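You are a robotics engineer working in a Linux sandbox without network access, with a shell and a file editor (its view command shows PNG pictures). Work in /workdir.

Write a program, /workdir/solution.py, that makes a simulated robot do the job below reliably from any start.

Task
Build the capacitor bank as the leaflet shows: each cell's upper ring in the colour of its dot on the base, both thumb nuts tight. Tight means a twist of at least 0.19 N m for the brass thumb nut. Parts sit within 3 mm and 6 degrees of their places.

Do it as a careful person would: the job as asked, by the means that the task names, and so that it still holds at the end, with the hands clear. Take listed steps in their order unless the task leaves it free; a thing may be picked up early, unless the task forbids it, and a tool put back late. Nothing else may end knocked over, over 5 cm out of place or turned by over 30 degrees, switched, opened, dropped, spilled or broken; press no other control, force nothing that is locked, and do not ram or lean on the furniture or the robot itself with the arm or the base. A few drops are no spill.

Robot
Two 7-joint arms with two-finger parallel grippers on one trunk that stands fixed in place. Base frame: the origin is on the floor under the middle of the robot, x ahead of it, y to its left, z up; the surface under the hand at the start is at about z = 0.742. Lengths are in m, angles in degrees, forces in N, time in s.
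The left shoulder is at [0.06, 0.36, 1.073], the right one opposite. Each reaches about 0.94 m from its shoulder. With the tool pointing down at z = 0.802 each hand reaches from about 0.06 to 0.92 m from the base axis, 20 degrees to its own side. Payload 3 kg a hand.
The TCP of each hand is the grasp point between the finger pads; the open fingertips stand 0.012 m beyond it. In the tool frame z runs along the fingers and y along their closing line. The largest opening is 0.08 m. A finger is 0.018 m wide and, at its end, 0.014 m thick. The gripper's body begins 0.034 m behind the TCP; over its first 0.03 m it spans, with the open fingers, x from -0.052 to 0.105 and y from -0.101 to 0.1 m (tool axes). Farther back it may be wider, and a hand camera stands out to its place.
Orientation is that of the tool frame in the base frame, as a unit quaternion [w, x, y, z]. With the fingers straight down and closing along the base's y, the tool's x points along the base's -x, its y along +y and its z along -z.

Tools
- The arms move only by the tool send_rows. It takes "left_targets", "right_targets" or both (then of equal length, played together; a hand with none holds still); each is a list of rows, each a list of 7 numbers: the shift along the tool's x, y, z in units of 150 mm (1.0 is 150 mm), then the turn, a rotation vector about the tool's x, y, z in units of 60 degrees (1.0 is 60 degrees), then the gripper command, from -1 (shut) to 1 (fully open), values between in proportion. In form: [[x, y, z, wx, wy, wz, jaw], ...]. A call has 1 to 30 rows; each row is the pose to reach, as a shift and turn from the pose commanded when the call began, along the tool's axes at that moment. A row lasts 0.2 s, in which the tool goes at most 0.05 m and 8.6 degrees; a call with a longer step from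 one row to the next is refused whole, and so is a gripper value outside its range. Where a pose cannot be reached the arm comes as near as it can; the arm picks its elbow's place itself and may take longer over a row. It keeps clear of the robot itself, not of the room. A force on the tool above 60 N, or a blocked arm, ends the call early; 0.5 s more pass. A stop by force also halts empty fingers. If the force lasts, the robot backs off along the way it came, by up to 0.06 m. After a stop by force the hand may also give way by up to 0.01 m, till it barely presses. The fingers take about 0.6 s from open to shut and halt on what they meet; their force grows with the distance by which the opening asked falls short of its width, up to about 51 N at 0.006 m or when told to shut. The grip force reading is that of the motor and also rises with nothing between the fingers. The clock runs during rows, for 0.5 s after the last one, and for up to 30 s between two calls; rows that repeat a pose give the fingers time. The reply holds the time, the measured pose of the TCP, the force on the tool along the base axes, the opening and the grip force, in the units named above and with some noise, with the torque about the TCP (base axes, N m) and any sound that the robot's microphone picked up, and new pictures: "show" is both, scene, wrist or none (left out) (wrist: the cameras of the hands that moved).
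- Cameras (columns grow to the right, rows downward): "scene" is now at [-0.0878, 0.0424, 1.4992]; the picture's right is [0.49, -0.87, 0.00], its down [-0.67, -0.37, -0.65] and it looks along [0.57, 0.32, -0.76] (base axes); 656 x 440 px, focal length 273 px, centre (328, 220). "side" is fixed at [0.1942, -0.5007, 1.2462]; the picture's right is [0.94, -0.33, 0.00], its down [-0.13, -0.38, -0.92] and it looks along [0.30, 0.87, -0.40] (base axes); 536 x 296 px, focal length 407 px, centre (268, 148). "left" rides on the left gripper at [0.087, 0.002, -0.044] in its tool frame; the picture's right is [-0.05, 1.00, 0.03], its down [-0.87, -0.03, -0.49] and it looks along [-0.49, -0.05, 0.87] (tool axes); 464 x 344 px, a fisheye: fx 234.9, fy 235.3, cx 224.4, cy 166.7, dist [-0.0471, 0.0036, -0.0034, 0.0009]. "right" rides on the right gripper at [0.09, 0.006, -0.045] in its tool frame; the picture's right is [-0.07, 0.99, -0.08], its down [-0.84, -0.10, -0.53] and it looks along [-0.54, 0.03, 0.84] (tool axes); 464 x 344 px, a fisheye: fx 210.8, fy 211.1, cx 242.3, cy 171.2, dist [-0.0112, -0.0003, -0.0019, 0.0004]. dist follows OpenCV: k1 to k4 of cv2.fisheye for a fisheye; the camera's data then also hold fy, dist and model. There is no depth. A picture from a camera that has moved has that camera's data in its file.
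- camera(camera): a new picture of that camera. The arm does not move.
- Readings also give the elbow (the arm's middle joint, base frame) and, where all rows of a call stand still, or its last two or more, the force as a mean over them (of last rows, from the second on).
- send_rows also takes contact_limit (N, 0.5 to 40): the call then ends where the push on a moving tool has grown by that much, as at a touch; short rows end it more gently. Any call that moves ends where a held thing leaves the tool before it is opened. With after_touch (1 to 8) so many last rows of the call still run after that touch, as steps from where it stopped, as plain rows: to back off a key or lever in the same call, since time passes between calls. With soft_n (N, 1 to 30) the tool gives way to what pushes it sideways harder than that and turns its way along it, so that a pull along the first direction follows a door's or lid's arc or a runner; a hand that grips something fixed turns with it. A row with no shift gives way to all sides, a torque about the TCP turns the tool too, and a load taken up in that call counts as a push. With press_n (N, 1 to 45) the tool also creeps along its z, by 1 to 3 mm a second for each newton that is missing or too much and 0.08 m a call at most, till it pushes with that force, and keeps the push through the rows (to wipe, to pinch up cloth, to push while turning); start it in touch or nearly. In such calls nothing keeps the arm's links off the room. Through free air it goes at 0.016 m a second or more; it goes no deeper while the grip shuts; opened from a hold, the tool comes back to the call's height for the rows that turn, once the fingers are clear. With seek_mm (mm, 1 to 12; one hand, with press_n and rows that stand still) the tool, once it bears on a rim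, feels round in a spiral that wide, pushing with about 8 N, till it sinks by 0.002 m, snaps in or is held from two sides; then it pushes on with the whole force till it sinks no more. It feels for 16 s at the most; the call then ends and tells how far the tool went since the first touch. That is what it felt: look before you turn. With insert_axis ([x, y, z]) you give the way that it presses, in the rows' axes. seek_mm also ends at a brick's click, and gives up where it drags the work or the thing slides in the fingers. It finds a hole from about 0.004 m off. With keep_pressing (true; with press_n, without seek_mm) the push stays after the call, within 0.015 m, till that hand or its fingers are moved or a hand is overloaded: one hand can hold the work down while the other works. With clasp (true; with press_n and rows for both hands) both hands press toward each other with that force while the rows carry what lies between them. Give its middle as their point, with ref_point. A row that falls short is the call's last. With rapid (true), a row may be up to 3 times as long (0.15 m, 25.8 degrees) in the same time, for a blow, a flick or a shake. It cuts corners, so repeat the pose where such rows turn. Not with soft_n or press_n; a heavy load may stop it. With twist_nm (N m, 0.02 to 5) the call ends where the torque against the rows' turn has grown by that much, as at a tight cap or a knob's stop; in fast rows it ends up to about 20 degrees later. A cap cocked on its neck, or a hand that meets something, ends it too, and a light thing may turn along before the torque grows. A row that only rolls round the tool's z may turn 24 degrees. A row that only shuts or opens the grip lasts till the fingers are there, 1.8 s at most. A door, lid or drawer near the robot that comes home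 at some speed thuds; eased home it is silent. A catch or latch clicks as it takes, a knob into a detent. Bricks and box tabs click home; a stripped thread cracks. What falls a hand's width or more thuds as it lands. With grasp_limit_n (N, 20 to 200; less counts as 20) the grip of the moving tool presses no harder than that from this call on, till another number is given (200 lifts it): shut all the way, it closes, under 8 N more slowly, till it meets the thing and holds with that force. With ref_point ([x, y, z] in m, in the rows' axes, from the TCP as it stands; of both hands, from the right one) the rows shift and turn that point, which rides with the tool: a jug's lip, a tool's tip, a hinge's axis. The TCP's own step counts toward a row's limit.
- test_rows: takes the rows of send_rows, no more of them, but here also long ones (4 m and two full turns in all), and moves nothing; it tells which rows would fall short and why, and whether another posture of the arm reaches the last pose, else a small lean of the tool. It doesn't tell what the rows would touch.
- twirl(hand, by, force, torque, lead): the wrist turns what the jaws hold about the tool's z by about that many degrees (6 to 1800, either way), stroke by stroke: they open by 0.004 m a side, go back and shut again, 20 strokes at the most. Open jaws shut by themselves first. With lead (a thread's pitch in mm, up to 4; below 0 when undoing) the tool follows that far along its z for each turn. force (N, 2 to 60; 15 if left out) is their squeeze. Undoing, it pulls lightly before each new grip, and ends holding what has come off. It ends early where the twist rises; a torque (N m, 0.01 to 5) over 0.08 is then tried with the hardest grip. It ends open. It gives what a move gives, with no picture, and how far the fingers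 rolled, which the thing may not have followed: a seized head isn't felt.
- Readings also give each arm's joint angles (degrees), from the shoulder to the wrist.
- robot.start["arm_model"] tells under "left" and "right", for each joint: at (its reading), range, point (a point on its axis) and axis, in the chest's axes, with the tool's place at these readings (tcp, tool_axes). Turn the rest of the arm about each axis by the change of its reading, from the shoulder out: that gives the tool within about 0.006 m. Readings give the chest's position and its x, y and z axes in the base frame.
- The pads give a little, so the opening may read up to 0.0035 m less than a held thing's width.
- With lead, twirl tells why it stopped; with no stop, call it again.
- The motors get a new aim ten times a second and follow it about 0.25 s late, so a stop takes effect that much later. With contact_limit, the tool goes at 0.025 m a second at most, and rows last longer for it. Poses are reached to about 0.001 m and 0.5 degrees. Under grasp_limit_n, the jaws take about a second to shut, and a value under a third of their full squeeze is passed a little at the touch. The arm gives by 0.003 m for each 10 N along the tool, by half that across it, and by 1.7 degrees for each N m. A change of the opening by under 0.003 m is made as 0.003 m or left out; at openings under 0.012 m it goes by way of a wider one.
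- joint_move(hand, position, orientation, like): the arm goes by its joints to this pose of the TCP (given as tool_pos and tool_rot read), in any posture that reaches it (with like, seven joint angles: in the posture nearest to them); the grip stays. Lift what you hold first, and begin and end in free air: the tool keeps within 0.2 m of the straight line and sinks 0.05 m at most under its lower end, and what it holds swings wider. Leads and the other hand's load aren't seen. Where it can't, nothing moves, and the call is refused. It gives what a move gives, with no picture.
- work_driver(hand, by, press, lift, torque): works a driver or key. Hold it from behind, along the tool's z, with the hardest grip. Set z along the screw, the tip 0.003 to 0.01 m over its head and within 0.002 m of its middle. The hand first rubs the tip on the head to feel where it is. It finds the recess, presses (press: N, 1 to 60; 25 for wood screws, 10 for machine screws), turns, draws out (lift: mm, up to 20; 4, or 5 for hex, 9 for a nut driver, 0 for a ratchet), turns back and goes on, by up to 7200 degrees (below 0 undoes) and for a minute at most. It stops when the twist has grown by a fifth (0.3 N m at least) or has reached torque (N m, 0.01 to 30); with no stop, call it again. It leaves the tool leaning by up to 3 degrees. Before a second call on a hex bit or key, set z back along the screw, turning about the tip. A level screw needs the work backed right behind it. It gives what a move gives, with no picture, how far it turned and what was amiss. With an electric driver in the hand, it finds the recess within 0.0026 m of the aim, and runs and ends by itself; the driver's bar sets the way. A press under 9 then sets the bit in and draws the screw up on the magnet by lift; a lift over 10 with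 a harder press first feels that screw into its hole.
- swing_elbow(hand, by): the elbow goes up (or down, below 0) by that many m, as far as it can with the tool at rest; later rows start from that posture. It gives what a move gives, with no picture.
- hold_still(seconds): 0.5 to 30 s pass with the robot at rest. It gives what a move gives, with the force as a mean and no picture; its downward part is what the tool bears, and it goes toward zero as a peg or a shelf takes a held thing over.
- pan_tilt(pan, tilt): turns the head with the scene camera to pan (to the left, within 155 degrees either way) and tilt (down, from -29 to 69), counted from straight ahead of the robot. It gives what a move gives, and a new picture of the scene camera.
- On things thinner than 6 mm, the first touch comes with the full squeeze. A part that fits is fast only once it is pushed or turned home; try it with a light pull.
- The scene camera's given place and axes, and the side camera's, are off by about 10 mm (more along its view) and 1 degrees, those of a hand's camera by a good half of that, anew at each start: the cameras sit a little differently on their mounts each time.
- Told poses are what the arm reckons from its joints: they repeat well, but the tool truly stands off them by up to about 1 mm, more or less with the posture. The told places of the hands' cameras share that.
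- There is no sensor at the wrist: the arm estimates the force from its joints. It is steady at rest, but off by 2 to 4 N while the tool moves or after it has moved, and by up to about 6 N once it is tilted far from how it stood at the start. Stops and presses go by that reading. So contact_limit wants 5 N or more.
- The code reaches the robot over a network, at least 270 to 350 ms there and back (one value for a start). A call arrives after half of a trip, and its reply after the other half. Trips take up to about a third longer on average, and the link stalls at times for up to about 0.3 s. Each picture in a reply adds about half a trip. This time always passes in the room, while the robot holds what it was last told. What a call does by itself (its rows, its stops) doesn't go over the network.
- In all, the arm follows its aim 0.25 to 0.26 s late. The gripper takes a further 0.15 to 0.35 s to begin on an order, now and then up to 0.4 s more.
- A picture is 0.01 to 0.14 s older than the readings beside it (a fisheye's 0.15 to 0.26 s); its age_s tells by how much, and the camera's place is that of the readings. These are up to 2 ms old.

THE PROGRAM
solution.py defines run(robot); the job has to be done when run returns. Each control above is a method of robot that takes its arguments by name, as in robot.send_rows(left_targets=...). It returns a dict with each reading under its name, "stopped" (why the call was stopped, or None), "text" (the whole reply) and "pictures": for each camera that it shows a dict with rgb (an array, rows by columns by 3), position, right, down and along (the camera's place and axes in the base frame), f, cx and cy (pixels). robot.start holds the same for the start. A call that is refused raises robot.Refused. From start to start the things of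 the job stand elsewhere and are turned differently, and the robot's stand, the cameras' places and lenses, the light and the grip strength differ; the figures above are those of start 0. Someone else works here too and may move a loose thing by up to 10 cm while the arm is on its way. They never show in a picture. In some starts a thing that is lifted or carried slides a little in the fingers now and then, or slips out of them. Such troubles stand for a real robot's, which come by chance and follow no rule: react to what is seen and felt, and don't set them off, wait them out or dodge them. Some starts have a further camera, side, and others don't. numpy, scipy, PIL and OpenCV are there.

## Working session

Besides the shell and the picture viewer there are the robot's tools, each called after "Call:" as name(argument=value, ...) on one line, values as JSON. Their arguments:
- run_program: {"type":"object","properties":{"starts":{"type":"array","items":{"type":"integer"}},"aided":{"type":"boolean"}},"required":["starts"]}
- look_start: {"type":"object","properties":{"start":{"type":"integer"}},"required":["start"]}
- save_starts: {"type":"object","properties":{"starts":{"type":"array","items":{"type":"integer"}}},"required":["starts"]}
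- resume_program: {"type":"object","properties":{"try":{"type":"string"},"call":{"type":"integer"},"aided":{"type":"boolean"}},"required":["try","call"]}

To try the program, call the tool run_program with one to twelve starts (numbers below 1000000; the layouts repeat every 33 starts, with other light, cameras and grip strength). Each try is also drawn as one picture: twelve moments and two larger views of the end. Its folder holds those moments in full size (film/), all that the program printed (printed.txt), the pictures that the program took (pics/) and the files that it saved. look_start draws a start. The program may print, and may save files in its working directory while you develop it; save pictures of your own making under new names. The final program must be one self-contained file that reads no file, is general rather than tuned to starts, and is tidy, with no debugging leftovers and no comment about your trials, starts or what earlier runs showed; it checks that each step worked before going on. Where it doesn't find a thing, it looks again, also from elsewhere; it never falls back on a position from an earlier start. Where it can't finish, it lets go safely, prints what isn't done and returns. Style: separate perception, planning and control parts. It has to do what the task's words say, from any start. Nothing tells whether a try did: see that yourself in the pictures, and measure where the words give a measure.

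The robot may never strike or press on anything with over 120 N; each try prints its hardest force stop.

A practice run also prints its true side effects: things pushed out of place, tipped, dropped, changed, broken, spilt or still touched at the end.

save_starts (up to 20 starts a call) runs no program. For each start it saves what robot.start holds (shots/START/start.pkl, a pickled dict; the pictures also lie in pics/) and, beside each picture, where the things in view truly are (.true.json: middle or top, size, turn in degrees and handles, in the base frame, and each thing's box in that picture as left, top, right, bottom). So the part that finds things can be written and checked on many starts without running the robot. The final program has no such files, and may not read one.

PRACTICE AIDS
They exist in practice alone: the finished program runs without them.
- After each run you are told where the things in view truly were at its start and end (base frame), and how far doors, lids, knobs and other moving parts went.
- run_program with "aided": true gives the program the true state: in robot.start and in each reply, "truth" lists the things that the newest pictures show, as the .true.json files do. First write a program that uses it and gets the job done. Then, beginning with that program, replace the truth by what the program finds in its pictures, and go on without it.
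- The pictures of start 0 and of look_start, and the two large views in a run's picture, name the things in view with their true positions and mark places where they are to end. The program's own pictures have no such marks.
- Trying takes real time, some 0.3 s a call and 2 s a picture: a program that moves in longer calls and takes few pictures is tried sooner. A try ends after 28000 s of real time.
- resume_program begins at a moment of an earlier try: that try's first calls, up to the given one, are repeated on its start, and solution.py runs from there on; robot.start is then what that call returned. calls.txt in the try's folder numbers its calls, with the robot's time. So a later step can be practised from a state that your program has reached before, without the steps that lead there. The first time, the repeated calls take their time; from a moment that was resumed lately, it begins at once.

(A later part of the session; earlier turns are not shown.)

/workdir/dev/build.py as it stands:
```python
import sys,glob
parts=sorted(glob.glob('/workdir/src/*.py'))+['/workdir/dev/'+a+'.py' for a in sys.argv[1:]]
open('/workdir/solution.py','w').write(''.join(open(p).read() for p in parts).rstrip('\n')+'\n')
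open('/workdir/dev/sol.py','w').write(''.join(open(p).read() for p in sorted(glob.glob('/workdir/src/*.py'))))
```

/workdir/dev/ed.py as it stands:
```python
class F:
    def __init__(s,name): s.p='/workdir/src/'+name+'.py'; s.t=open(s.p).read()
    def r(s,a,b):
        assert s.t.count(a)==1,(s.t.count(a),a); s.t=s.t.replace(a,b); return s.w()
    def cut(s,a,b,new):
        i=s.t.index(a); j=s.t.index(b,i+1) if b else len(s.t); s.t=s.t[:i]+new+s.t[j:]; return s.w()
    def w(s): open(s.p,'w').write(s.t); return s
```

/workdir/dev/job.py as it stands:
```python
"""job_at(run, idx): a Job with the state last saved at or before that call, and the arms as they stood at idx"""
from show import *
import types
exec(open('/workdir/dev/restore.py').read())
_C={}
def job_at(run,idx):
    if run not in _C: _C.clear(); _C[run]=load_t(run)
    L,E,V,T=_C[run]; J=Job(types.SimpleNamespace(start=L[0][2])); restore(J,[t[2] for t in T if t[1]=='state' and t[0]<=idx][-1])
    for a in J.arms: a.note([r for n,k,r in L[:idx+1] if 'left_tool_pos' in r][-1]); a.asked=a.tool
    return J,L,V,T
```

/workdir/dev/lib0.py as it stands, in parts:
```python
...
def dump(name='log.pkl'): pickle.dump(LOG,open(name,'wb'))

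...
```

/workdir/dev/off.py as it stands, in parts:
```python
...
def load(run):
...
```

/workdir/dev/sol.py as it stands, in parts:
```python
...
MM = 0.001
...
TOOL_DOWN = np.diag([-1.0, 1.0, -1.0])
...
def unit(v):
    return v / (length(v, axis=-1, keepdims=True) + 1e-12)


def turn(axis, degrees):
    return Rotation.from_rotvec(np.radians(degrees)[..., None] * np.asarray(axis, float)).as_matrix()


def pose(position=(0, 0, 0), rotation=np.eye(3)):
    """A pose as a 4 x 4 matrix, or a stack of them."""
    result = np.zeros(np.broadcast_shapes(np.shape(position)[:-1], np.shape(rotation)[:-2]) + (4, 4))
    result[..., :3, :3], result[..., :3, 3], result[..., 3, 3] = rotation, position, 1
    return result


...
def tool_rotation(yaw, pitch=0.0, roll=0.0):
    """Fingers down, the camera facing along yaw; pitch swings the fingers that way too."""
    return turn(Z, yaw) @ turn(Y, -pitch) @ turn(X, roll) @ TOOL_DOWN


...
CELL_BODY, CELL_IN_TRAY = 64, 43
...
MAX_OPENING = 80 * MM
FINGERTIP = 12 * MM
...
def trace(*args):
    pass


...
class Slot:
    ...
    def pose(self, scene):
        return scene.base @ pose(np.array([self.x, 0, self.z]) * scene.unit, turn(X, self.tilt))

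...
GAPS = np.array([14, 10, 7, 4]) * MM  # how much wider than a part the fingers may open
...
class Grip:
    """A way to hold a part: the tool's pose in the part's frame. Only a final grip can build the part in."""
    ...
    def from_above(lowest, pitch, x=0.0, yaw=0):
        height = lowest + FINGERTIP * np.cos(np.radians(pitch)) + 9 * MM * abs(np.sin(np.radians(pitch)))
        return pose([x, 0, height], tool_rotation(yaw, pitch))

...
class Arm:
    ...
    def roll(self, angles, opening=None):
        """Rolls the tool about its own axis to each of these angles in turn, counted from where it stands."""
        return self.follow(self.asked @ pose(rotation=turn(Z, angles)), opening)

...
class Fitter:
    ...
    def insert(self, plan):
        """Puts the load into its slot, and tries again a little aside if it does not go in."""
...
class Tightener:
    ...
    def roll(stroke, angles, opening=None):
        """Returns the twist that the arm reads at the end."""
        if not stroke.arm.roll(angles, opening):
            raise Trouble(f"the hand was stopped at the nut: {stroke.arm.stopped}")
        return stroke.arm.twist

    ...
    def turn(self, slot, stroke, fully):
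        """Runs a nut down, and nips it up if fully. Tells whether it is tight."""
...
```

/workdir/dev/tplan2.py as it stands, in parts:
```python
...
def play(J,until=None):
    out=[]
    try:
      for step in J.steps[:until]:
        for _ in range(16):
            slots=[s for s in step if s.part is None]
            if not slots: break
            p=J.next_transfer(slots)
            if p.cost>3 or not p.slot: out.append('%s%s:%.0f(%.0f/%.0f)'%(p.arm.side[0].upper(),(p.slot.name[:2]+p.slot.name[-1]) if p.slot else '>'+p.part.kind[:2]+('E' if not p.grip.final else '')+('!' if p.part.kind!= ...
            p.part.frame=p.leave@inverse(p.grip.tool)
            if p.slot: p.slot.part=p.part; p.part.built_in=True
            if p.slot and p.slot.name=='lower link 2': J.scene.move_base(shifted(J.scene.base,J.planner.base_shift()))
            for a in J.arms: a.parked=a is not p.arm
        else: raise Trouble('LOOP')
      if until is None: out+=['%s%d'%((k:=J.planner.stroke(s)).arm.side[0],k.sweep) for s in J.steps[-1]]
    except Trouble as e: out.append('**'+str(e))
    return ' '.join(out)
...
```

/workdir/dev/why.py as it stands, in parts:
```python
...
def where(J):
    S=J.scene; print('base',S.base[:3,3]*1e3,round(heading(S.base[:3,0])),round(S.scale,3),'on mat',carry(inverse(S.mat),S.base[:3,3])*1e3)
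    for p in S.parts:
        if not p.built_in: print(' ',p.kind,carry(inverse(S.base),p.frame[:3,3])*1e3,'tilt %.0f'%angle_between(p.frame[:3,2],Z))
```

View /workdir/v/m.png

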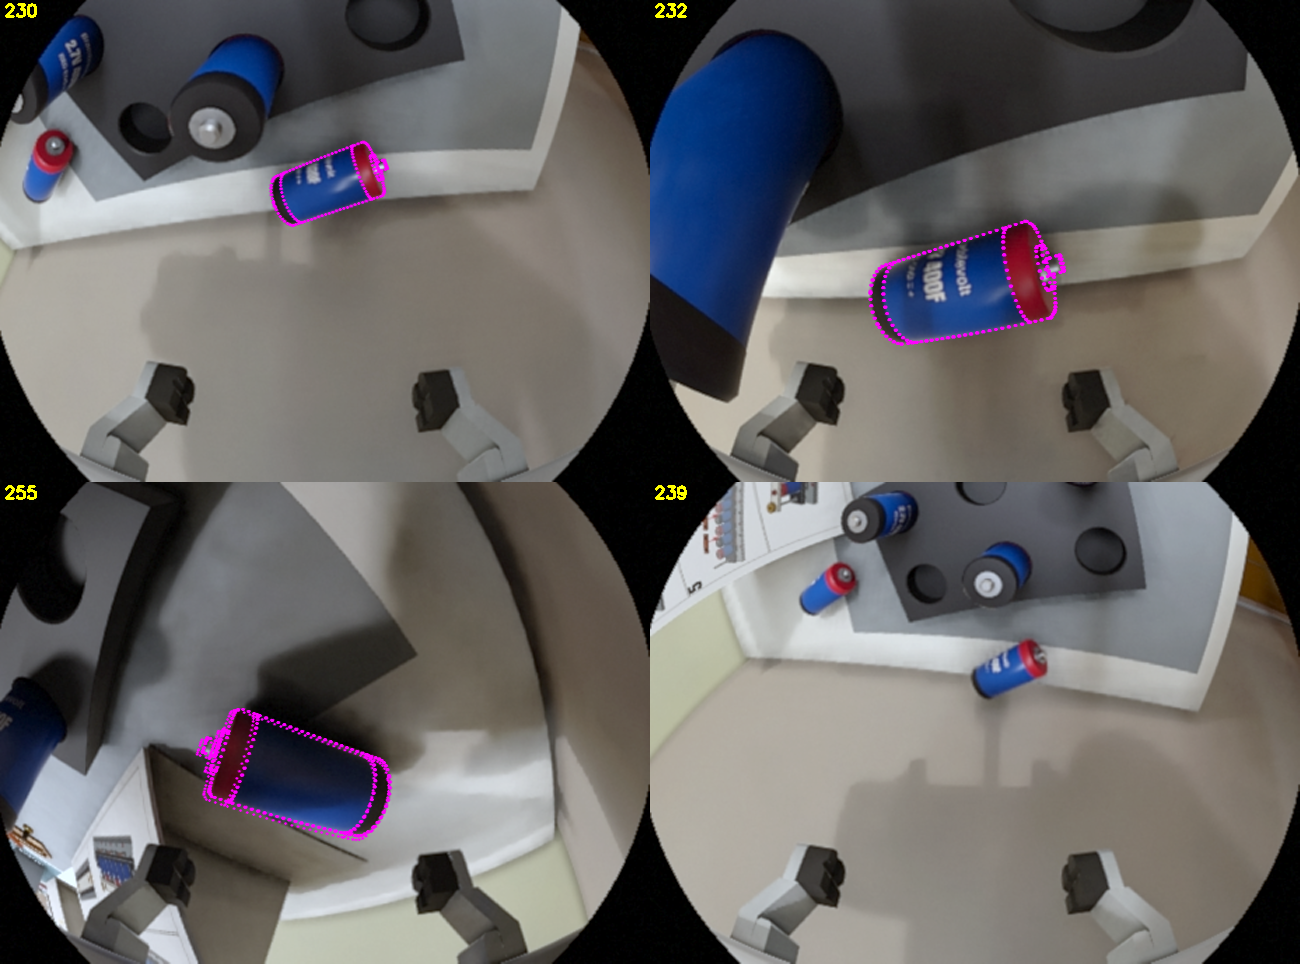

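```bash
cd /workdir; export OMP_NUM_THREADS=1 OPENBLAS_NUM_THREADS=1; cat dev/rec.py | head -50; for f in runs/019_start* runs/020_start* runs/022_start* runs/023_start*; do grep -v '~' $f/out.txt | awk -v f=$f '/hand: cell/{c=1;next} /hand: /{c=0} c&&/ cost /{l=$0} c&&$2=="grip"&&$4>50{getline n; print f,l,$0,substr(n,1,50)}' ; done | sed 's/  */ /g'
```

```text
# ---- dev recorder ----
import pickle as _pk, contextlib as _cl, time as _time, sys as _sys, traceback as _tb
np.set_printoptions(suppress=True, precision=2, linewidth=200)
LOG = []; TRACE = []; _NOW = [0]; _LAST = [0]; LIMIT = 2800; CALLS = 1300; _SEEN = set()
def trace(tag, *a):
    if tag == 'note': print(f'   [{len(LOG)-1}]', *[round(x, 1) if isinstance(x, float) else x.round(1) if isinstance(x, np.ndarray) else x for x in a]); return
    if tag == 'state':
        J = a[0]; S = J.scene; p = J.plan; slots = sum(J.steps, [])
        TRACE.append((len(LOG)-1, tag, dict(base=S.base, scale=S.scale, mat=S.mat, bench=S.bench, area=(S.area.x, S.area.y),
            fixtures={k: (s.frame, s.half, s.round, s.holes) for k, s in S.fixtures.items()}, parts=[(q.kind, q.frame, q.built_in) for q in S.parts],
            slots=[s.part and S.parts.index(s.part) for s in slots], arms=[(r.eye.correction, r.parked, r.asked, r.asked_opening, r.load and S.parts.index(r.load), r.held, r.slack) for r in J.arms],
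            plan=p and p.arm.load and (J.arms.index(p.arm), p.grip.tool, p.grip.width, p.grip.final, p.take, p.leave, p.slot and slots.index(p.slot), p.tries))))
        if _NOW[0] > LIMIT or len(LOG) > CALLS: raise Trouble('dev limit')
        return
    if tag == 'plan':
        if a[0] is _LAST[0]: return
        _LAST[0] = a[0]
        p = a[0]; print(f'   [{len(LOG)-1}] t={_NOW[0]:.0f} cost {p.cost:.1f} at {p.part.frame[:3,3]*1e3} tilt {angle_between(p.take[:3,2],-Z):.0f}/{angle_between(p.leave[:3,2],-Z):.0f} grip {p.grip.tool[:3,3]*1e3}')
        TRACE.append((len(LOG)-1, tag, p.part.kind, p.take, p.leave, p.grip.tool, p.slot and p.slot.name)); return
    kind, shape, guess, frame, views, screens, support, sure = a
    v = views[0]; R = v.tool[:3, :3].T if tag == 'held' else np.eye(3)
    print(f'      [{len(LOG)-1}] ~{tag} {kind} d {(R@(frame-guess)[:3,3]*1e3).round(1)} r {(R@rotation_vector(frame[:3,:3]@guess[:3,:3].T)).round(1)} sup {support:.2f} {sure:.2f}')
    TRACE.append((len(LOG)-1, tag, kind, guess, frame, [(s.frame, s.half, s.round, s.holes) for s in screens], support, shape.unit / MM, v.eye.correction))
class _Rec:
    def __init__(s, robot): s._r = robot; s.start = robot.start; s.Refused = robot.Refused; LOG.append(('start', {}, robot.start))
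    def __getattr__(s, name):
        f = getattr(s._r, name)
        def call(**kw):
            try: r = f(**kw)
            except s.Refused as e:
                LOG.append((name, kw, {'refused': str(e)})); print(f'   [{len(LOG)-1}] {name} REFUSED {e}'); raise
            LOG.append((name, kw, r)); _NOW[0] = r.get('clock', _NOW[0])
            if r.get('stopped') and 'as was asked' not in r['stopped']: print(f'   [{len(LOG)-1}] {name} STOP {r["stopped"].split("; the commanded")[0]}')
            for k in r:
                if not k.startswith(('left_', 'right_', 'chest', 'head', 'left joints', 'right joints', 'taken', 'stopped')) and k not in ('text', 'clock', 'truth', 'pictures') and (k, str(r[k])) not in _SEEN: _SEEN.add((k, str(r[k]))); print(f'   [{len(LOG)-1}] KEY {k}: {r[k]}')
            return r
        return call
_run = run
def run(robot):
    try:
        with open('out.txt', 'w', buffering=1) as f, _cl.redirect_stdout(f):
            try: _run(_Rec(robot))
            except Exception: _tb.print_exc(file=f)
            print('cpu', round(_time.process_time(), 1))
    finally: _pk.dump(LOG, open('log.pkl', 'wb')); _pk.dump(TRACE, open('trace.pkl', 'wb'))
    print(''.join(open('out.txt').readlines()[-2:])[-250:])
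runs/019_start25 [251] t=562 cost 8.5 at [707. 265.48 762.62] tilt 10/0 grip [ 0. 20.43 0. ] [259] grip 59.0 61.0 14.0 right hand: cell to cell 1
runs/019_start27 [225] t=475 cost 20.4 at [665.97 450.65 765.85] tilt 20/0 grip [ 0. -21.38 0. ] [233] grip 69.8 67.7 14.0 [235] t=528 cost 3.1 at [668.46 419.42 911.97] 
runs/019_start27 [265] t=611 cost 21.4 at [883.74 351.19 765.85] tilt 10/0 grip [ 0. 21.38 0. ] [273] grip 70.0 67.7 10.0 [275] t=666 cost 3.0 at [856.15 323.41 911.91] 
runs/019_start29 [233] t=516 cost 8.9 at [477.88 475.16 765.99] tilt 40/10 grip [ 0. -20.68 0. ] [240] grip 60.9 62.7 14.0 left hand: cell to cell 5
runs/019_start31 [243] t=566 cost 9.0 at [591.1 168.06 759.93] tilt 10/0 grip [ 0. 20.4 0. ] [251] grip 58.9 60.7 14.0 left hand: cell to cell 3
runs/019_start32 [269] t=576 cost 9.2 at [406.06 529.94 755.94] tilt 20/0 grip [ 0. -21. 0.] [276] grip 63.2 65.0 14.0 [277] send_rows STOP stopped in row 8 (left han
runs/019_start35 [250] t=527 cost 9.0 at [748.53 19.46 755.62] tilt 10/0 grip [ 0. -20.42 0. ] [257] grip 58.8 60.9 14.0 right hand: cell to cell 1
runs/020_start33 [270] t=639 cost 10.4 at [350.46 741.82 760.63] tilt 10/0 grip [ 0. -21.46 0. ] [277] grip 66.3 68.3 14.0 left hand: cell to cell 1
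runs/020_start39 [311] t=673 cost 8.2 at [475.96 749.58 762.99] tilt 10/0 grip [ 0. -20.93 0. ] [318] grip 62.6 64.5 14.0 left hand: cell to cell 1
runs/020_start39 [366] t=849 cost 17.5 at [589.71 791.63 762.99] tilt 20/0 grip [ 0. 20.93 0. ] [373] grip 62.6 64.5 14.0 [375] t=901 cost 3.0 at [585.25 766.83 904.8 ] 
runs/020_start40 [283] t=649 cost 23.1 at [924.4 155.31 763.77] tilt 40/0 grip [ 0. 20.43 0. ] [290] grip 28.5 60.9 14.0 trouble: the fingers did not close on the cell
runs/020_start41 [254] t=577 cost 19.9 at [422.84 773.16 762.59] tilt 0/0 grip [ 0. 20.64 0. ] [261] grip 64.3 62.4 14.0 [263] t=627 cost 3.2 at [422.91 743.33 900.02] 
runs/020_start42 [258] t=620 cost 11.2 at [507.22 678.75 751.21] tilt 0/0 grip [ 0. -21.29 0. ] [265] grip 65.6 67.1 14.0 left hand: cell to cell 3
runs/020_start43 [269] t=654 cost 8.9 at [780.47 321.31 755.87] tilt 10/0 grip [ 0. 21.11 0. ] [277] grip 63.9 65.8 14.0 left hand: cell to cell 1
runs/020_start44 [256] t=577 cost 10.3 at [308.26 553.31 757.72] tilt 40/0 grip [ 0. -21.72 0. ] [264] grip 68.8 70.2 14.0 right hand: cell to cell 1
runs/020_start45 [278] t=632 cost 8.6 at [713.5 62.7 762.16] tilt 10/0 grip [ 0. 21.32 0. ] [285] grip 65.3 67.3 14.0 right hand: cell to cell 5
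runs/022_start116 [183] t=347 cost 8.1 at [810.98 425.79 765.77] tilt 0/0 grip [ 0. 21.12 0. ] [190] grip 64.2 65.9 14.0 left hand: cell to cell 5
runs/022_start116 [222] t=496 cost 10.7 at [639.18 462.87 765.77] tilt 30/0 grip [ 0. 21.12 0. ] [229] grip 64.2 65.9 14.0 left hand: cell to cell 1
runs/022_start47 [271] t=666 cost 9.7 at [642.57 456.15 746.75] tilt 30/0 grip [ 0. -20.51 0. ] [278] grip 59.7 61.5 14.0 right hand: cell to cell 1
runs/022_start48 [243] t=552 cost 10.0 at [337.68 363.84 761.8 ] tilt 10/0 grip [ 0. -21.72 0. ] [251] grip 68.1 70.1 14.0 right hand: cell to cell 1
runs/022_start51 [253] t=545 cost 11.6 at [718.94 335.87 756.94] tilt 20/0 grip [ 0. 21.06 0. ] [261] grip 63.6 65.4 14.0 [263] t=597 cost 3.4 at [718.05 336.71 899.96] 
runs/022_start52 [279] t=728 cost 19.3 at [404.86 548.43 749.17] tilt 10/20 grip [ 0. 21.61 0. ] [287] grip 71.7 69.3 14.0 [289] t=785 cost 3.2 at [465.04 548.48 898.84] 
runs/022_start53 [269] t=688 cost 11.5 at [492.03 792.25 764.57] tilt 10/0 grip [ 0. -20.36 0. ] [276] grip 58.8 60.5 14.0 left hand: cell to cell 1
runs/022_start68 [250] t=585 cost 8.2 at [747.54 17.93 755.35] tilt 10/0 grip [ 0. -20.42 0. ] [257] grip 59.0 60.9 14.0 right hand: cell to cell 1
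runs/022_start69 [237] t=514 cost 9.8 at [760.58 168.03 759.61] tilt 10/0 grip [ 0. 20.95 0. ] [245] grip 62.9 64.7 14.0 left hand: cell to cell 5
runs/023_start129 [210] t=439 cost 8.2 at [690.31 307.47 755.2 ] tilt 0/0 grip [ 0. 20.77 0. ] [217] grip 61.6 63.4 14.0 left hand: cell to cell 3
runs/023_start129 [248] t=571 cost 10.4 at [473.22 649.15 755.2 ] tilt 20/20 grip [ 0. 20.77 0. ] [255] grip 61.8 63.4 14.0 right hand: cell to cell 1
runs/023_start57 [259] t=635 cost 11.2 at [650.01 376.99 761.3 ] tilt 10/10 grip [ 0. 21.5 0. ] [267] grip 67.0 68.6 14.0 left hand: cell to cell 1
runs/023_start58 [294] t=707 cost 8.5 at [707.42 264.44 762.77] tilt 10/0 grip [ 0. 20.43 0. ] [302] grip 59.2 61.0 14.0 right hand: cell to cell 1
runs/023_start60 [226] t=506 cost 20.6 at [666.15 449.96 766.24] tilt 20/0 grip [ 0. -21.36 0. ] [234] grip 0.0 67.6 14.0 trouble: the fingers did not close on the cell
runs/023_start60 [250] t=584 cost 20.6 at [883.71 350.31 766.24] tilt 10/0 grip [ 0. 21.36 0. ] [257] grip 68.5 67.6 14.0 [258] send_rows STOP stopped in row 3 (left han
runs/023_start62 [244] t=552 cost 9.3 at [478.27 475.29 765.97] tilt 40/10 grip [ 0. -20.68 0. ] [251] grip 60.6 62.7 14.0 left hand: cell to cell 5
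runs/023_start64 [303] t=729 cost 9.4 at [591.5 168.21 759.11] tilt 10/0 grip [ 0. -20.39 0. ] [310] grip 58.8 60.7 14.0 right hand: cell to cell 3
runs/023_start72 [219] t=458 cost 8.0 at [476.21 750.77 762.82] tilt 10/0 grip [ 0. -20.94 0. ] [226] grip 62.5 64.6 14.0 left hand: cell to cell 3
runs/023_start72 [257] t=591 cost 20.0 at [590.37 793.05 762.82] tilt 20/0 grip [ 0. 20.94 0. ] [264] grip 62.9 64.6 14.0 [266] t=643 cost 3.0 at [585.32 767.33 905.01] 
runs/023_start77 [254] t=582 cost 10.2 at [308.03 553.76 758.28] tilt 40/0 grip [ 0. -21.74 0. ] [262] grip 68.4 70.2 14.0 right hand: cell to cell 1
```

```bash
cd /workdir; export OMP_NUM_THREADS=1 OPENBLAS_NUM_THREADS=1
cat > /tmp/e.py <<'E'
import sys; sys.path.insert(0,'/workdir/dev')
from ed import F
f=F('g_plan')
f.r('''    cost: float
    final: bool = True
''','''    cost: float
    final: bool = True
    askew_cost: float = 8  # of taking the part a little askew, so that the closing fingers have to turn it
''')
f.r('''        grips += [Grip(pose(rotation=turn(X, side)) @ pose((9 * mm + FINGERTIP) * Z, TOOL_DOWN), CELL_BODY * mm + MM, 3, False) for side in (90, -90)]
''','''        for lying in pose(rotation=turn(X, [90, -90])):  # from end to end: over the terminals, or across from rim to rim
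            grips.append(Grip(lying @ from_above(9 * mm, 0), CELL_BODY * mm + MM, 3, False, 25))
            grips += [Grip(lying @ pose(rotation=tool_rotation(yaw, pitch)) @ pose(-4 * MM * Z), CELL_DIAGONAL * mm, cost, False, np.inf)
                      for yaw, cost in ((27, 7), (-27, 7), (21, 9), (-21, 9)) for pitch in (-20, 0, 20)]
        grips = [grip for grip in grips if grip.width + GAPS[-1] < MAX_OPENING]
''')
f.r('''        costs = np.repeat(8 * (skews != 0) + 3 * abs(skews) / max(skews.max(), 1), len(spins)) + np.zeros((len(grips), 1))
''','''        costs = np.array([np.where(skews, grip.askew_cost + 3 * abs(skews) / max(skews.max(), 1), 0) for grip in grips]).repeat(len(spins), 1)
''')
F('b_shapes').r('CELL_BODY, CELL_IN_TRAY = 64, 43','CELL_BODY, CELL_DIAGONAL, CELL_IN_TRAY = 64, 72, 43')
E
python3 /tmp/e.py; python3 dev/build.py rec; cd dev
sed -i "s/('E' if not p.grip.final else '')/(('E%.0f'%(p.grip.width\/J.scene.unit)) if not p.grip.final else '')/" tplan2.py
(timeout 570 python3 tplan2.py 27 6 19 > /tmp/a.txt &  timeout 570 python3 tplan2.py 7 8 > /tmp/b.txt; wait); cat /tmp/a.txt /tmp/b.txt
```

```text
27 445s L>ce:6(5/11) Rce3:4(27/65) L>ceE72:15(20/0) Rce5:3(45/45) L>ceE72:18(11/7) Rce1:4(45/45) l120 l120
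7 162s R>ce:7(5/5) Rce1:4(27/65) L>ce:7(5/5) Lce5:4(46/45) L>ceE65:39(40/0) Lce3:4(46/45) r120 r120
8 213s Llo1:3(10/10) Lce5:5(36/55) L>ce:6(5/5) Lce1:3(25/65) L>ceE72:13(10/0) Rce3:4(35/55) Rclr:5(10/10) l120 l120
```

```bash
cd /workdir; for r in 58 62 64 77; do echo "== $r"; grep -v '~' runs/023_start$r/out.txt | grep -B5 -A7 -E 'trouble: (the (link|frame|red post) has|no link)' | cut -c1-150; done; python3 dev/moved.py 2>&1 | tail -3; head -20 dev/moved.py
```

```text
== 58
left hand: link to lower link 1
   [138] t=269 cost 3.7 at [652.72 -38.19 762.15] tilt 10/10 grip [ 0.    0.   10.87]
   [145] grip 17.7 18.5 14.0
   [154] sink [-0.1 -0.9  3.8] True miss [1.  3.7 0.1]
   [155] KEY the left tool went since the first touch: [-0.0025, 0.0037, -0.0045]
trouble: the link has slipped
   [158] t=325 cost 0.7 at [608.51 328.39 766.3 ] tilt 10/9 grip [ 0.29 -0.38 10.83]
left hand: link to lower link 1
   [175] t=360 cost 3.9 at [688.76  62.91 749.18] tilt 10/10 grip [ 0.    0.   10.87]
   [182] grip 17.7 18.5 14.0
   [191] sink [ 0.6  0.4 -0.2] True miss [ 1.2 -0.5  0.4]
   [199] lower link 1 [ 0.4 -0.   0. ] [-0.   0.4 -0. ]
left hand: frame to cell frame
== 62
right hand: frame to cell frame
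   [167] t=313 cost 0.2 at [495.78  88.81 753.44] tilt 0/0 grip [0.   0.   9.16]
   [174] grip 47.9 48.2 14.0
   [183] sink [ 0.4  0.2 69.9] False miss [ 0.2 70.3  0.2]
   [184] send_rows STOP stopped in row 19 (right hand): the held thing left the tool
trouble: the frame has slipped
   [204] cell frame [0.5 0.  0. ] [0.3 0.4 0. ]
left hand: cell to a free spot
   [204] t=395 cost 6.9 at [685.1  139.09 765.97] tilt 5/5 grip [-1.99  0.   -0.17]
   [212] grip 32.2 33.7 14.0
left hand: cell to cell 3
   [219] t=469 cost 3.5 at [481.04   1.54 765.97] tilt 46/45 grip [-4.95  0.    4.95]
   [226] grip 32.3 33.7 14.0
== 64
   [126] t=231 cost 3.5 at [ 480.31 -154.27  762.51] tilt 10/10 grip [ 0.    0.   10.88]
   [133] grip 17.4 18.4 14.0
   [142] sink [0.4 0.1 3.9] True miss [0.5 3.8 0.2]
   [143] KEY the right tool went since the first touch: [-0.0015, -0.0073, -0.0006]
   [145] sink [-1.  -7.1 -0.3] False miss [3.1 3.4 2.1]
trouble: the link has slid too far in the fingers
   [148] t=291 cost 0.9 at [506.55 -14.62 773.51] tilt 10/22 grip [-0.08  0.14  1.61]
left hand: link to lower link 3
   [165] t=327 cost 2.0 at [ 488.38 -253.54  762.29] tilt 10/10 grip [ 0.    0.   10.88]
trouble: the link is not where it was
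left hand: link to lower link 3
   [186] t=374 cost 2.1 at [ 485.33 -252.42  745.59] tilt 10/10 grip [ 0.    0.   10.88]
   [194] grip 17.5 18.4 14.0
--
right hand: cell to cell 6
   [390] t=1004 cost 0.8 at [497.09 359.77 782.89] tilt 15/15 grip [ -0.52   0.   -26.17]
   [397] grip 31.5 32.6 14.0
   [406] sink [-0.1  0.3  1.4] False miss [0.5 1.2 0.3]
   [414] cell 6 [0.4 0.  0. ] [-0.3 -0.2 -0. ]
trouble: no link can be brought into its place
right hand: link to a free spot
   [438] t=1106 cost 7.6 at [332.63 -92.56 758.4 ] tilt 30/30 grip [ 0.   0.  12.4]
   [445] grip 62.3 63.1 14.0
right hand: link to upper link 2
   [452] t=1153 cost 0.2 at [397.59  14.75 745.59] tilt 0/0 grip [0.  0.  9.5]
   [459] grip 17.4 18.4 14.0
   [468] sink [-0.4  0.1  0.2] False miss [ 0.2 -0.1  2.3]
   [476] upper link 2 [ 0.6 -0.   1.7] [ 0.6  0.1 -0. ]
trouble: no link can be brought into its place
right hand: link to a free spot
   [488] t=1218 cost 7.7 at [ 380.41 -109.45  758.24] tilt 30/30 grip [ 0.   0.  12.4]
   [495] grip 62.4 63.1 14.0
right hand: link to upper link 1
   [502] t=1262 cost 0.2 at [398.31  14.02 745.59] tilt 0/0 grip [0.  0.  9.5]
   [509] grip 17.5 18.4 14.0
   [518] sink [-0.1  0.8  1.6] False miss [0.8 1.2 2.2]
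== 77
left hand: red post to red post
   [416] t=1010 cost 0.4 at [ 542.18 -103.74  751.24] tilt 0/0 grip [0.   0.   7.67]
   [424] grip 9.9 10.6 14.0
   [425] send_rows STOP stopped in row 10 (left hand): the held thing left the tool
   [425] KEY heard: thud
trouble: the red post has slipped
left hand: red post to red post
   [439] t=1061 cost 0.1 at [ 539.9  -102.38  751.24] tilt 0/0 grip [0.   0.   7.67]
   [446] grip 9.9 10.6 14.0
   [455] sink [-0.2  0.5  0.2] False miss [0.5 0.1 0.1]
   [463] red post [1.5 0.  0. ] [0.1 1.5 0. ]
right hand: black post to black post
   [463] t=1120 cost 0.8 at [846.36 -62.15 751.24] tilt 16/16 grip [0.   0.   9.69]
"""moved.py run..: things that changed place while far from both hands"""
import pickle,sys,numpy as np
for run in sys.argv[1:]:
    L=pickle.load(open(f'/workdir/runs/{run}/log.pkl','rb')); seen=[]; tcp=[]; out=[]
    for i,(n,k,r) in enumerate(L):
        if 'left_tool_pos' in r: tcp+=[r['left_tool_pos'],r['right_tool_pos']]
        for t in r.get('truth',[]):
            c=np.array(t['centre'])
            if not any(nm==t['name'] and np.linalg.norm(c-p)<.0035 for nm,p in seen):
                if i and np.linalg.norm(np.array(tcp[-12:])-c,axis=1).min()>.05:
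                    gone=[p for nm,p in seen if nm==t['name'] and not any(np.linalg.norm(p-u['centre'])<.0035 for u in r['truth'])]
                    out.append(f"{i} {t['name'][:10]} {min([np.linalg.norm(p-c) for p in gone],default=9)*1e3:.0f}mm")
                seen.append((t['name'],c))
    print(run,'; '.join(out)[:330])
```

```bash
cd /workdir; export OMP_NUM_THREADS=1 OPENBLAS_NUM_THREADS=1; for f in runs/019_start* runs/020_start* runs/022_start* runs/023_start*; do grep -v '~' $f/out.txt | awk -v f=${f#runs/} '/hand: /{if(n>1||t)print f,h,s; h=$0; n=0; s=""; t=0} / sink /&&h~/link|post|nut|cell to/{n++; s=s" | "$0} /first touch/{s=s" SEEK "$(NF-2)$(NF-1)$NF} /sank and/{s=s" ok"} /^trouble/&&n{t=1; s=s" "$0}' ; done | sed 's/  */ /g; s/ hand://; s/sink //g' | cut -c1-260
```

```text
019_start25 right cell to cell 1 | [284] [0.4 0.4 2.4] False miss [0.6 2.9 0.3] ok SEEK [-0.0022,0.0002,0.0] | [287] [-1.8 0.6 -0.3] False miss [1.5 0.4 0.7]
019_start27 right link to lower link 1 | [124] [0.2 0.5 3.4] True miss [0.6 3.8 0.5] SEEK [-0.0032,-0.0014,0.0] | [127] [-2.7 -0.9 -0.3] False miss [0.7 0.3 0.8]
019_start29 left link to lower link 3 | [131] [0.9 0.2 3.4] True miss [1. 3.6 0.2] ok SEEK [-0.0016,0.0018,-0.0039] | [134] [-0. 1.6 -0.4] False miss [ 0.6 -0.3 0.2]
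019_start31 right link to lower link 1 | [115] [0.6 0.6 3.9] True miss [1. 3.9 0.3] SEEK [0.0017,-0.0089,-0.0037] | [118] [ 2.7 -7.5 0.3] False miss [0.9 0.2 0.2]
019_start34 right link to lower link 2 | [100] [0.3 0. 3.7] True miss [0.4 3.8 0.4] ok SEEK [-0.005,-0.0001,-0.005] | [103] [-3.7 0.3 -1.4] False miss [ 3. -1.2 1. ]
019_start34 right link to lower link 1 | [127] [0.7 0.2 3.1] True miss [0.6 3.1 0.2] ok SEEK [-0.0007,-0.0019,-0.0002] | [130] [-0.2 -1.7 0. ] False miss [0.2 0.1 0.5]
019_start34 left link to lower link 3 | [155] [ 1.2 -0.3 3.6] True miss [1.1 3.8 0.4] SEEK [0.0007,0.005,-0.004] | [158] [ 2.9 4.1 -0.6] False miss [ 4.5 -0.1 1.3]
019_start35 right link to lower link 2 | [100] [ 0.1 -0.5 3.1] True miss [0.7 3.3 0.3] SEEK [-0.0014,0.0022,-0.0033] | [103] [-1.3 2.1 -0.4] False miss [5.2 0.3 1.2]
019_start35 right link to upper link 1 | [379] [-0. -0.1 -0. ] False miss [0.5 0.1 0.3] trouble: the upper link 1 is not to be seen in its place
019_start37 left link to lower link 2 | [107] [ 0.5 -0. 4.4] True miss [0.6 4.6 0.6] SEEK [0.0041,0.0019,-0.0049] | [110] [ 4.5 0.8 -0.6] True miss [2.2 0.3 0.8]
020_start33 left link to lower link 1 | [148] [1. 0. 3.6] True miss [1. 3.8 0.4] SEEK [-0.0037,0.006,-0.0037] trouble: the bank is not where it was | [173] [ 0.1 0.4 -0. ] False miss [0.3 0. 0.2]
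020_start33 left nut to right thumb nut | [572] [-0.3 0.3 1.9] True miss [0.6 2.4 0. ] trouble: the right thumb nut does not sit right trouble: the right thumb nut does not sit right
020_start33 left nut to right thumb nut | [616] [-0.6 0. 3.3] True miss [0.8 3.1 0.4] SEEK [-0.0026,-0.0027,0.0] | [619] [-3.4 -2.7 3.4] True miss [1. 3. 0.3] | [624] [ 0. -0.7 4.8] True miss [0.7 4.9 0.1] ok SEEK [-0.0019,-0.0002,0.0] | [627] [-1.8 -0.6 2.8] 
020_start33 left nut to right thumb nut | [677] [-0.1 0.1 2.5] True miss [0.6 2.4 0.2] trouble: the right thumb nut does not sit right trouble: the right thumb nut does not sit right
020_start33 left nut to right thumb nut | [721] [ 0.1 -0.5 2.6] True miss [1. 2.2 0.3] trouble: the right thumb nut does not sit right trouble: the right thumb nut does not sit right
020_start33 left nut to right thumb nut | [764] [ 0.1 -0.6 2.6] True miss [0.6 2. 0.1] trouble: the right thumb nut does not sit right
020_start38 left link to lower link 2 | [108] [ 0.5 -0.7 3.4] True miss [1. 3.9 0.7] SEEK [-0.0044,0.0038,-0.0035] trouble: the bank is not where it was | [133] [ 0.3 -0.1 0.5] True miss [0.4 0.5 0.1]
020_start38 left nut to right thumb nut | [568] [ 0.4 -0.2 1.2] True miss [0.8 0.8 0.1] trouble: the right thumb nut does not sit right
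020_start39 left link to lower link 2 | [100] [ 0.6 -0.4 4. ] True miss [0.9 4.1 0.5] ok SEEK [-0.0018,-0.0009,-0.0002] | [103] [-1. -1.3 -0.1] False miss [ 0.8 -0. 0.4]
020_start39 left link to lower link 3 | [160] [0.5 0. 3.7] True miss [0.7 3.9 0.1] ok SEEK [-0.0034,-0.0001,-0.004] trouble: the bank is not where it was trouble: the left arm stopped on its way: stopped (left hand): the held thing left the tool; the commanded
020_start39 left link to lower link 3 | [210] [ 0.8 -0.6 4. ] True miss [0.9 4.1 0.4] ok SEEK [-0.0035,0.0016,-0.0036] | [213] [-2.7 1.2 0.1] False miss [1.2 0.2 0.3]
020_start41 left link to lower link 1 | [151] [-0.1 -0.1 3.3] True miss [0.6 3.3 0.3] SEEK [0.0001,-0.0004,0.0] | [154] [ 0.2 -0.5 -0.3] False miss [ 0.4 -0.4 0.2]
020_start42 left red post to red post | [470] [0.3 0.1 3.1] True miss [0.3 3.3 0.1] SEEK [0.0008,0.0004,-0.0001] | [473] [1.6 0.3 3. ] True miss [1.3 3.4 0.2] | [478] [0.8 0.3 3.1] True miss [0.6 3.3 0.2] SEEK [0.0,0.0001,-0.0001] | [481] [1.7 0.3 3.1] True mi
020_start43 left link to lower link 2 | [100] [ 0.6 -0.7 4.3] True miss [0.8 4.3 0.5] SEEK [-0.0007,-0.0002,0.0] | [103] [-0.1 -0.1 0.8] False miss [0.5 0.9 0.7]
020_start43 left link to lower link 3 | [127] [0.7 0.3 3.5] True miss [0.8 3.7 0.5] SEEK [-0.0023,0.0027,-0.0031] | [130] [-1.8 2.8 0.2] False miss [0.3 0.8 1.4]
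020_start43 left cell to cell 2 | [348] [ 0.2 -0.4 0.9] False miss [0.7 0.8 0.3] trouble: the cell 2 does not sit right trouble: the cell 2 does not sit right
020_start44 left link to lower link 3 | [131] [0.5 1.2 4.4] True miss [1.3 4.7 0.3] ok SEEK [-0.0028,0.001,-0.0003] | [134] [-2.2 2. -0.2] False miss [0.1 0.2 0.8]
020_start46 right link to lower link 1 | [124] [ 0.2 -0.4 3.7] True miss [0.7 3.8 0.2] SEEK [-0.0041,-0.0088,-0.0041] | [127] [-4.2 -9.2 -0.4] True miss [ 0.7 -0.2 0.4]
020_start46 left nut to left thumb nut | [556] [0.2 0.1 0.5] True miss [1. 0.9 0.1] trouble: the left thumb nut does not sit right
020_start56 right link to lower link 1 | [124] [0.2 0.4 4.5] True miss [0.7 4.4 0.4] ok SEEK [-0.0016,-0.007,-0.0042] | [127] [-0.4 -5.7 0.1] False miss [0.3 0.2 0.2]
020_start67 right cell to cell 3 | [307] [ 0.1 -0.2 0.4] False miss [0.4 0.6 0.3] trouble: the cell 3 does not sit right
022_start49 left link to lower link 1 | [146] [ 0.5 -0.4 3.6] True miss [0.5 3.7 0.4] SEEK [-0.0077,0.0062,-0.0039] | [149] [-7. 5.5 -0.2] False miss [ 0.6 -0.3 0.8]
022_start51 left link to lower link 3 | [150] [0.5 0.3 3.3] True miss [0.6 3.8 0.6] ok SEEK [-0.0024,0.0011,-0.0036] | [153] [-1.6 1.1 -0.5] False miss [ 0.7 -0.1 0.2]
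022_start51 left cell to cell 6 | [359] [0.6 0. 0.8] False miss [0.7 1. 0.2] trouble: the cell 6 does not sit right
022_start51 right black post to black post | [451] [0.9 0.8 3.2] True miss [1.7 3.3 0.1] SEEK [0.0017,-0.0013,-0.0002] | [454] [ 3.5 -0.4 -2. ] False miss [ 4.5 -1.7 0. ]
022_start51 right nut to right thumb nut | [555] [0. 0.6 5.1] True miss [0.5 5.2 0.4] ok SEEK [-0.0015,-0.0005,-0.0043] | [558] [-2. -0.2 0.3] False miss [1.1 0.5 0.6]
022_start52 left link to lower link 3 | [132] [ 0.4 -0.3 3.7] True miss [0.9 4.3 1. ] SEEK [-0.0044,-0.0026,-0.003] | [135] [-3.6 -3.2 -0. ] False miss [ 0.8 -0. 0.5]
022_start52 right link to lower link 1 | [160] [0.5 0.6 2.8] True miss [0.5 3.5 0.6] SEEK [-0.0023,0.0009,0.0] | [163] [-2.1 2.1 -0.9] False miss [ 1.7 -0.4 0.4]
022_start53 left link to lower link 2 | [100] [ 0.6 -0.4 3.2] True miss [0.9 3.6 0.7] SEEK [-0.0007,-0.0005,-0.0022] | [103] [-0.2 -1.2 -0.4] False miss [ 0.2 -0.1 0.3]
022_start53 left link to lower link 3 | [127] [0.9 0.9 3.1] True miss [1.6 3.5 0.2] SEEK [-0.0037,0.0018,-0.0037] | [130] [-1.9 2.8 -0.6] False miss [ 0.4 -0. 0.6]
022_start53 left link to lower link 1 | [154] [0.5 0.1 2.7] True miss [0.6 2.9 0.9] SEEK [-0.0057,0.0034,-0.0027] | [157] [-5.1 3.5 -0.7] False miss [ 1.8 -0.1 1.2]
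022_start54 left link to lower link 2 | [100] [ 0.4 -0.2 4.3] True miss [0.6 4.5 0.4] SEEK [0.0009,0.0087,-0.0071] | [103] [ 1.6 8.7 -3. ] True miss [ 0.6 -0.4 0.2]
022_start54 left link to lower link 3 | [127] [ 0.3 -0. 3.5] True miss [0.6 3.5 0.4] SEEK [-0.0015,-0.0014,-0.0003] | [130] [-1. -1.2 0.1] False miss [0.5 0.1 0.3]
022_start54 left link to lower link 1 | [154] [ 0.3 -0.1 3.5] True miss [0.6 3.5 0.1] SEEK [0.0002,-0.0006,-0.0009] | [157] [ 0.9 -0.8 -0.9] True miss [0.6 0.1 0.1]
022_start61 left link to lower link 2 | [100] [0.5 0.9 4.1] True miss [1.3 4.2 0.4] ok SEEK [0.0002,-0.0011,-0.0039] | [103] [ 0.6 -0.3 0. ] False miss [0.7 0.2 0.8]
022_start68 left link to lower link 3 | [149] [ 0.6 -0.2 3.5] True miss [0.6 3.6 0.3] SEEK [-0.0005,-0.0009,0.0] | [152] [-0.7 -0.9 -0.1] False miss [ 1. -0.1 0.3]
022_start69 left link to lower link 3 | [174] [ 0.3 -0.4 4.1] True miss [0.6 4. 0.2] SEEK [-0.0028,-0.0023,-0.004] | [177] [-2.4 -2.4 -0.2] False miss [ 0.4 -0. 0.4]
022_start70 left cell to cell 4 | [294] [ 0.3 -0.7 15.4] True miss [ 0.8 15.8 0.2] ok SEEK [-0.0008,0.0005,-0.0149] | [297] [-0.2 -0.3 0.8] False miss [0.4 0.6 0.1]
022_start70 left nut to left thumb nut | [474] [ 0.1 -0.1 3.9] True miss [0.8 4.7 0.1] ok SEEK [0.0013,0.001,0.0] | [477] [ 0.9 1.2 -0.2] False miss [0.9 0.4 0.3]
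023_start129 left link to lower link 3 | [125] [ 0.3 -0.4 1.9] True miss [2. 3.5 3.6] ok SEEK [-0.0044,0.0,-0.0024] | [128] [-4. -0.8 -0.6] False miss [ 1.6 -0.5 0.4]
023_start129 left nut to left thumb nut | [500] [ 0.6 -0.3 3.2] True miss [0.5 3.4 0.3] ok SEEK [0.0001,0.0,-0.0001] | [503] [ 0.2 0.2 -1.2] False miss [ 0.3 -1. 0.2]
023_start55 left link to lower link 3 | [131] [ 0.4 -0.4 3.3] True miss [0.8 3.9 0.9] SEEK [0.0056,0.0085,-0.0002] | [134] [ 6. 7.5 -0.2] False miss [ 0.3 -0.2 0.8]
023_start55 right link to lower link 1 | [159] [0.6 0.1 4. ] True miss [0.8 3.9 0.4] ok SEEK [0.0004,-0.0066,-0.0041] | [162] [ 2. -6. -0.1] False miss [ 0.5 -0.1 0.3]
023_start57 left link to lower link 2 | [107] [ 0.1 -0.7 4. ] True miss [0.8 4.3 0.7] SEEK [-0.004,0.0044,-0.0042] | [110] [-3.5 3.7 -0.2] False miss [1.2 0.1 0.2]
023_start57 right nut to right thumb nut | [512] [0.1 0.3 3.7] True miss [0.5 3.9 0.4] SEEK [0.0063,-0.0064,-0.0002] | [515] [ 6.1 -6.2 0.4] False miss [0.7 0.6 0.1]
023_start58 left link to lower link 2 | [100] [ 0.7 -1.3 3.4] True miss [1.7 3.8 0.5] SEEK [-0.0002,-0.0007,-0.0037] | [103] [-0. -1.4 -0.2] True miss [0.5 0. 0.4]
023_start58 left link to lower link 3 | [127] [ 0.6 -0.3 3.5] True miss [0.6 3.8 0.3] SEEK [0.0033,0.0027,-0.004] | [130] [ 3.9 2.2 -0.6] False miss [ 1.4 -0.3 0.9]
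023_start58 left link to lower link 1 | [154] [-0.1 -0.9 3.8] True miss [1. 3.7 0.1] SEEK [-0.0025,0.0037,-0.0045] trouble: the link has slipped
023_start59 left link to lower link 3 | [126] [0.4 0.3 4.2] True miss [0.5 4. 0.2] SEEK [0.0,0.0005,-0.0008] | [129] [-0.2 0.3 -0.8] False miss [ 1.2 -0.7 0.7]
023_start59 right nut to right thumb nut | [522] [-0.3 0.3 4. ] True miss [0.4 4.2 0.4] SEEK [-0.003,-0.0026,0.0] | [525] [-3.1 -2.5 0.7] True miss [0.5 0.7 0.2]
023_start60 right link to lower link 1 | [124] [0.6 0.1 4.2] True miss [0.8 4.2 0.3] SEEK [-0.0047,-0.0017,-0.0005] | [127] [-4.8 -1.4 -0.6] True miss [ 1.1 -0.3 0.6]
023_start60 left cell to cell 4 | [353] [ 0.2 0.2 14.5] True miss [ 0.5 14.6 0.1] SEEK [-0.0015,0.0012,-0.0001] | [356] [-1. 1.2 0.3] False miss [0.6 0.9 1.3]
023_start62 right link to lower link 1 | [156] [0.5 0.1 3.7] True miss [0.8 3.6 0.2] ok SEEK [-0.002,-0.0009,-0.0042] | [159] [-0.7 -0.4 -0.7] False miss [ 0.9 -0.5 1.2]
023_start64 right link to lower link 2 | [91] [-0.1 -0. 3.2] True miss [0.1 3. 0.1] SEEK [-0.0018,-0.0099,0.0] | [94] [-1.5 -9.4 -0.1] False miss [ 0.6 -0.2 0.3]
023_start64 right link to lower link 3 | [142] [0.4 0.1 3.9] True miss [0.5 3.8 0.2] SEEK [-0.0015,-0.0073,-0.0006] | [145] [-1. -7.1 -0.3] False miss [3.1 3.4 2.1] trouble: the link has slid too far in the fingers
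023_start64 right cell to cell 6 | [406] [-0.1 0.3 1.4] False miss [0.5 1.2 0.3] trouble: no link can be brought into its place
023_start64 right link to upper link 2 | [468] [-0.4 0.1 0.2] False miss [ 0.2 -0.1 2.3] trouble: no link can be brought into its place
023_start64 right nut to right thumb nut | [621] [-0.2 0.2 4.8] True miss [0.5 4.8 0.2] ok SEEK [-0.0016,-0.0011,-0.0044] | [624] [-1.8 -0.9 0.6] False miss [0.6 0.1 0.3]
023_start64 right nut to left thumb nut | [665] [ 0.1 -0. 4.2] True miss [0.1 4. 0.1] ok SEEK [-0.0009,-0.0006,-0.0038] | [668] [-0.8 -0.5 0.4] False miss [0.3 0.2 0.4]
023_start65 right link to lower link 1 | [156] [0.4 0.4 3.4] True miss [0.8 4.1 0.8] SEEK [0.0018,-0.0008,-0.0032] | [159] [2. 0.3 0.3] False miss [1.3 0.3 0.3]
023_start72 left link to lower link 3 | [124] [1.2 1.1 3.7] True miss [1.6 3.5 0.1] SEEK [-0.0073,0.0059,-0.001] | [127] [-6. 7.4 2.5] True miss [9.1 3.7 2.4] | [132] [1.7 0.7 3.6] True miss [1.7 3.5 0.2] ok SEEK [-0.0037,-0.003,-0.0037] | [135] [-1.3 -2.2 -0.
023_start77 right nut to right thumb nut | [542] [-0.3 -0.4 3.6] True miss [0.3 3.7 0.3] SEEK [0.0046,0.0003,-0.0001] | [545] [ 4. -0.2 -0.1] True miss [0.7 0.3 0.5]
```

```bash
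cd /workdir/dev; export OMP_NUM_THREADS=1 OPENBLAS_NUM_THREADS=1; cat > lag.py <<'E'
"""collects, for each first sink of a part: commanded vs measured pose along the way"""
import sys,glob,pickle,re; sys.path.insert(0,'/workdir/dev')
from sol import *
out=[]
def tool(r,s): return pose(r[s+'_tool_pos'],Rotation.from_quat(np.roll(r[s+'_tool_rot'],-1)).as_matrix())
for run in sorted(glob.glob('/workdir/runs/02[023]_start*')):
    L=pickle.load(open(run+'/log.pkl','rb')); T=pickle.load(open(run+'/trace.pkl','rb')); first=False
    for l in open(run+'/out.txt'):
        if ' hand: ' in l: side=l.split()[0]; what=l.split(' to ')[-1].strip(); first=True
        m=re.match(r' +\[(\d+)\] sink \[(.*?)\] (\w+) miss \[(.*?)\]',l)
        if m and first:
            first=False; i=int(m[1]); off=np.array(m[2].split(),float)*MM; miss=np.array(m[4].split(),float)
            goal=tool(L[i-1][2],side)[:3,3]-off
            base=[t for t in T if t[1]=='base' and t[0]<i-1][-1]
            out.append(dict(run=run[-11:],i=i,side=side,what=what,goal=goal,before=tool(L[i-4][2],side)[:3,3]-goal,first=tool(L[i-2][2],side)[:3,3]-goal,off=off,miss=miss,stop=m[3]=='True',base=base[4],scale=base[7],
               q=[L[k][2][side+'_joint angles'] for k in (i-4,i-2,i-1)],truth=[L[k][2].get('truth') for k in (i-3,i)]))
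pickle.dump(out,open('/workdir/dev/lag.pkl','wb'))
E
python3 lag.py; cat > /tmp/t.py <<'E'
import sys,pickle; sys.path.insert(0,'/workdir/dev')
from sol import *
np.set_printoptions(suppress=True,precision=2,linewidth=200)
O=pickle.load(open('/workdir/dev/lag.pkl','rb'))
def rt(o,k):
    r=unit((o['goal']-[.06,.36 if o['side']=='left' else -.36,0])*[1,1,0]); return np.array([o[k]@r,o[k]@np.cross(Z,r),o[k][2]])*1e3
for key in ('lower link','cell ','upper link','post','nut'):
  for side in ('left','right'):
    S=[o for o in O if key in o['what'] and 'frame' not in o['what'] and o['side']==side]
    for nm,G in (('in',[o for o in S if o['miss'][1]<2]),('caught',[o for o in S if o['miss'][1]>=2])):
        if len(G)>2:
            a=np.array([rt(o,'first') for o in G])[:,:2]; b=np.array([rt(o,'off') for o in G])[:,:2]
            print(key,side,nm,len(G),'first',a.mean(0),a.std(0),'end',b.mean(0),b.std(0),'diff sd',(a-b).std(0),'scale %.3f'%np.mean([o['scale'] for o in G]))
E
python3 /tmp/t.py
```

```text
lower link left in 44 first [ 0.09 -0.09] [0.35 0.37] end [ 0.18 -0.01] [0.29 0.34] diff sd [0.27 0.23] scale 1.000
lower link left caught 29 first [ 0.11 -0.09] [0.35 0.5 ] end [ 0.5  -0.01] [0.3  0.58] diff sd [0.36 0.29] scale 1.000
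lower link right in 28 first [-0.08 -0.06] [0.4  0.34] end [ 0.11 -0.03] [0.28 0.25] diff sd [0.26 0.24] scale 1.000
lower link right caught 9 first [0.12 0.06] [0.41 0.39] end [ 0.37 -0.16] [0.27 0.2 ] diff sd [0.36 0.29] scale 1.000
cell  left in 158 first [0.01 0.03] [0.37 0.35] end [0.2  0.02] [0.28 0.28] diff sd [0.33 0.32] scale 1.000
cell  left caught 3 first [ 0.23 -0.49] [0.16 0.38] end [ 0.31 -0.04] [0.23 0.29] diff sd [0.16 0.15] scale 1.000
cell  right in 49 first [-0.03 -0.  ] [0.36 0.33] end [0.21 0.01] [0.3  0.28] diff sd [0.28 0.28] scale 1.000
upper link left in 49 first [ 0.13 -0.11] [0.34 0.49] end [ 0.24 -0.02] [0.33 0.39] diff sd [0.28 0.29] scale 1.000
upper link right in 18 first [-0.26 -0.12] [0.35 0.48] end [-0.01 -0.02] [0.28 0.29] diff sd [0.22 0.26] scale 1.000
post left in 37 first [ 0.13 -0.07] [0.39 0.45] end [ 0.29 -0.02] [0.37 0.31] diff sd [0.26 0.32] scale 1.000
post right in 27 first [ 0.03 -0.02] [0.42 0.34] end [ 0.16 -0.01] [0.42 0.29] diff sd [0.24 0.25] scale 1.000
nut left in 33 first [0.01 0.12] [0.42 0.41] end [-0.13  0.05] [0.32 0.25] diff sd [0.34 0.41] scale 1.000
nut left caught 9 first [0.2  0.09] [0.37 0.36] end [-0.05 -0.17] [0.41 0.26] diff sd [0.16 0.43] scale 1.000
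nut right in 22 first [0.07 0.07] [0.28 0.37] end [-0.12  0.16] [0.31 0.3 ] diff sd [0.32 0.37] scale 1.000
nut right caught 6 first [0.18 0.07] [0.41 0.3 ] end [-0.    0.21] [0.25 0.25] diff sd [0.22 0.18] scale 1.000
```

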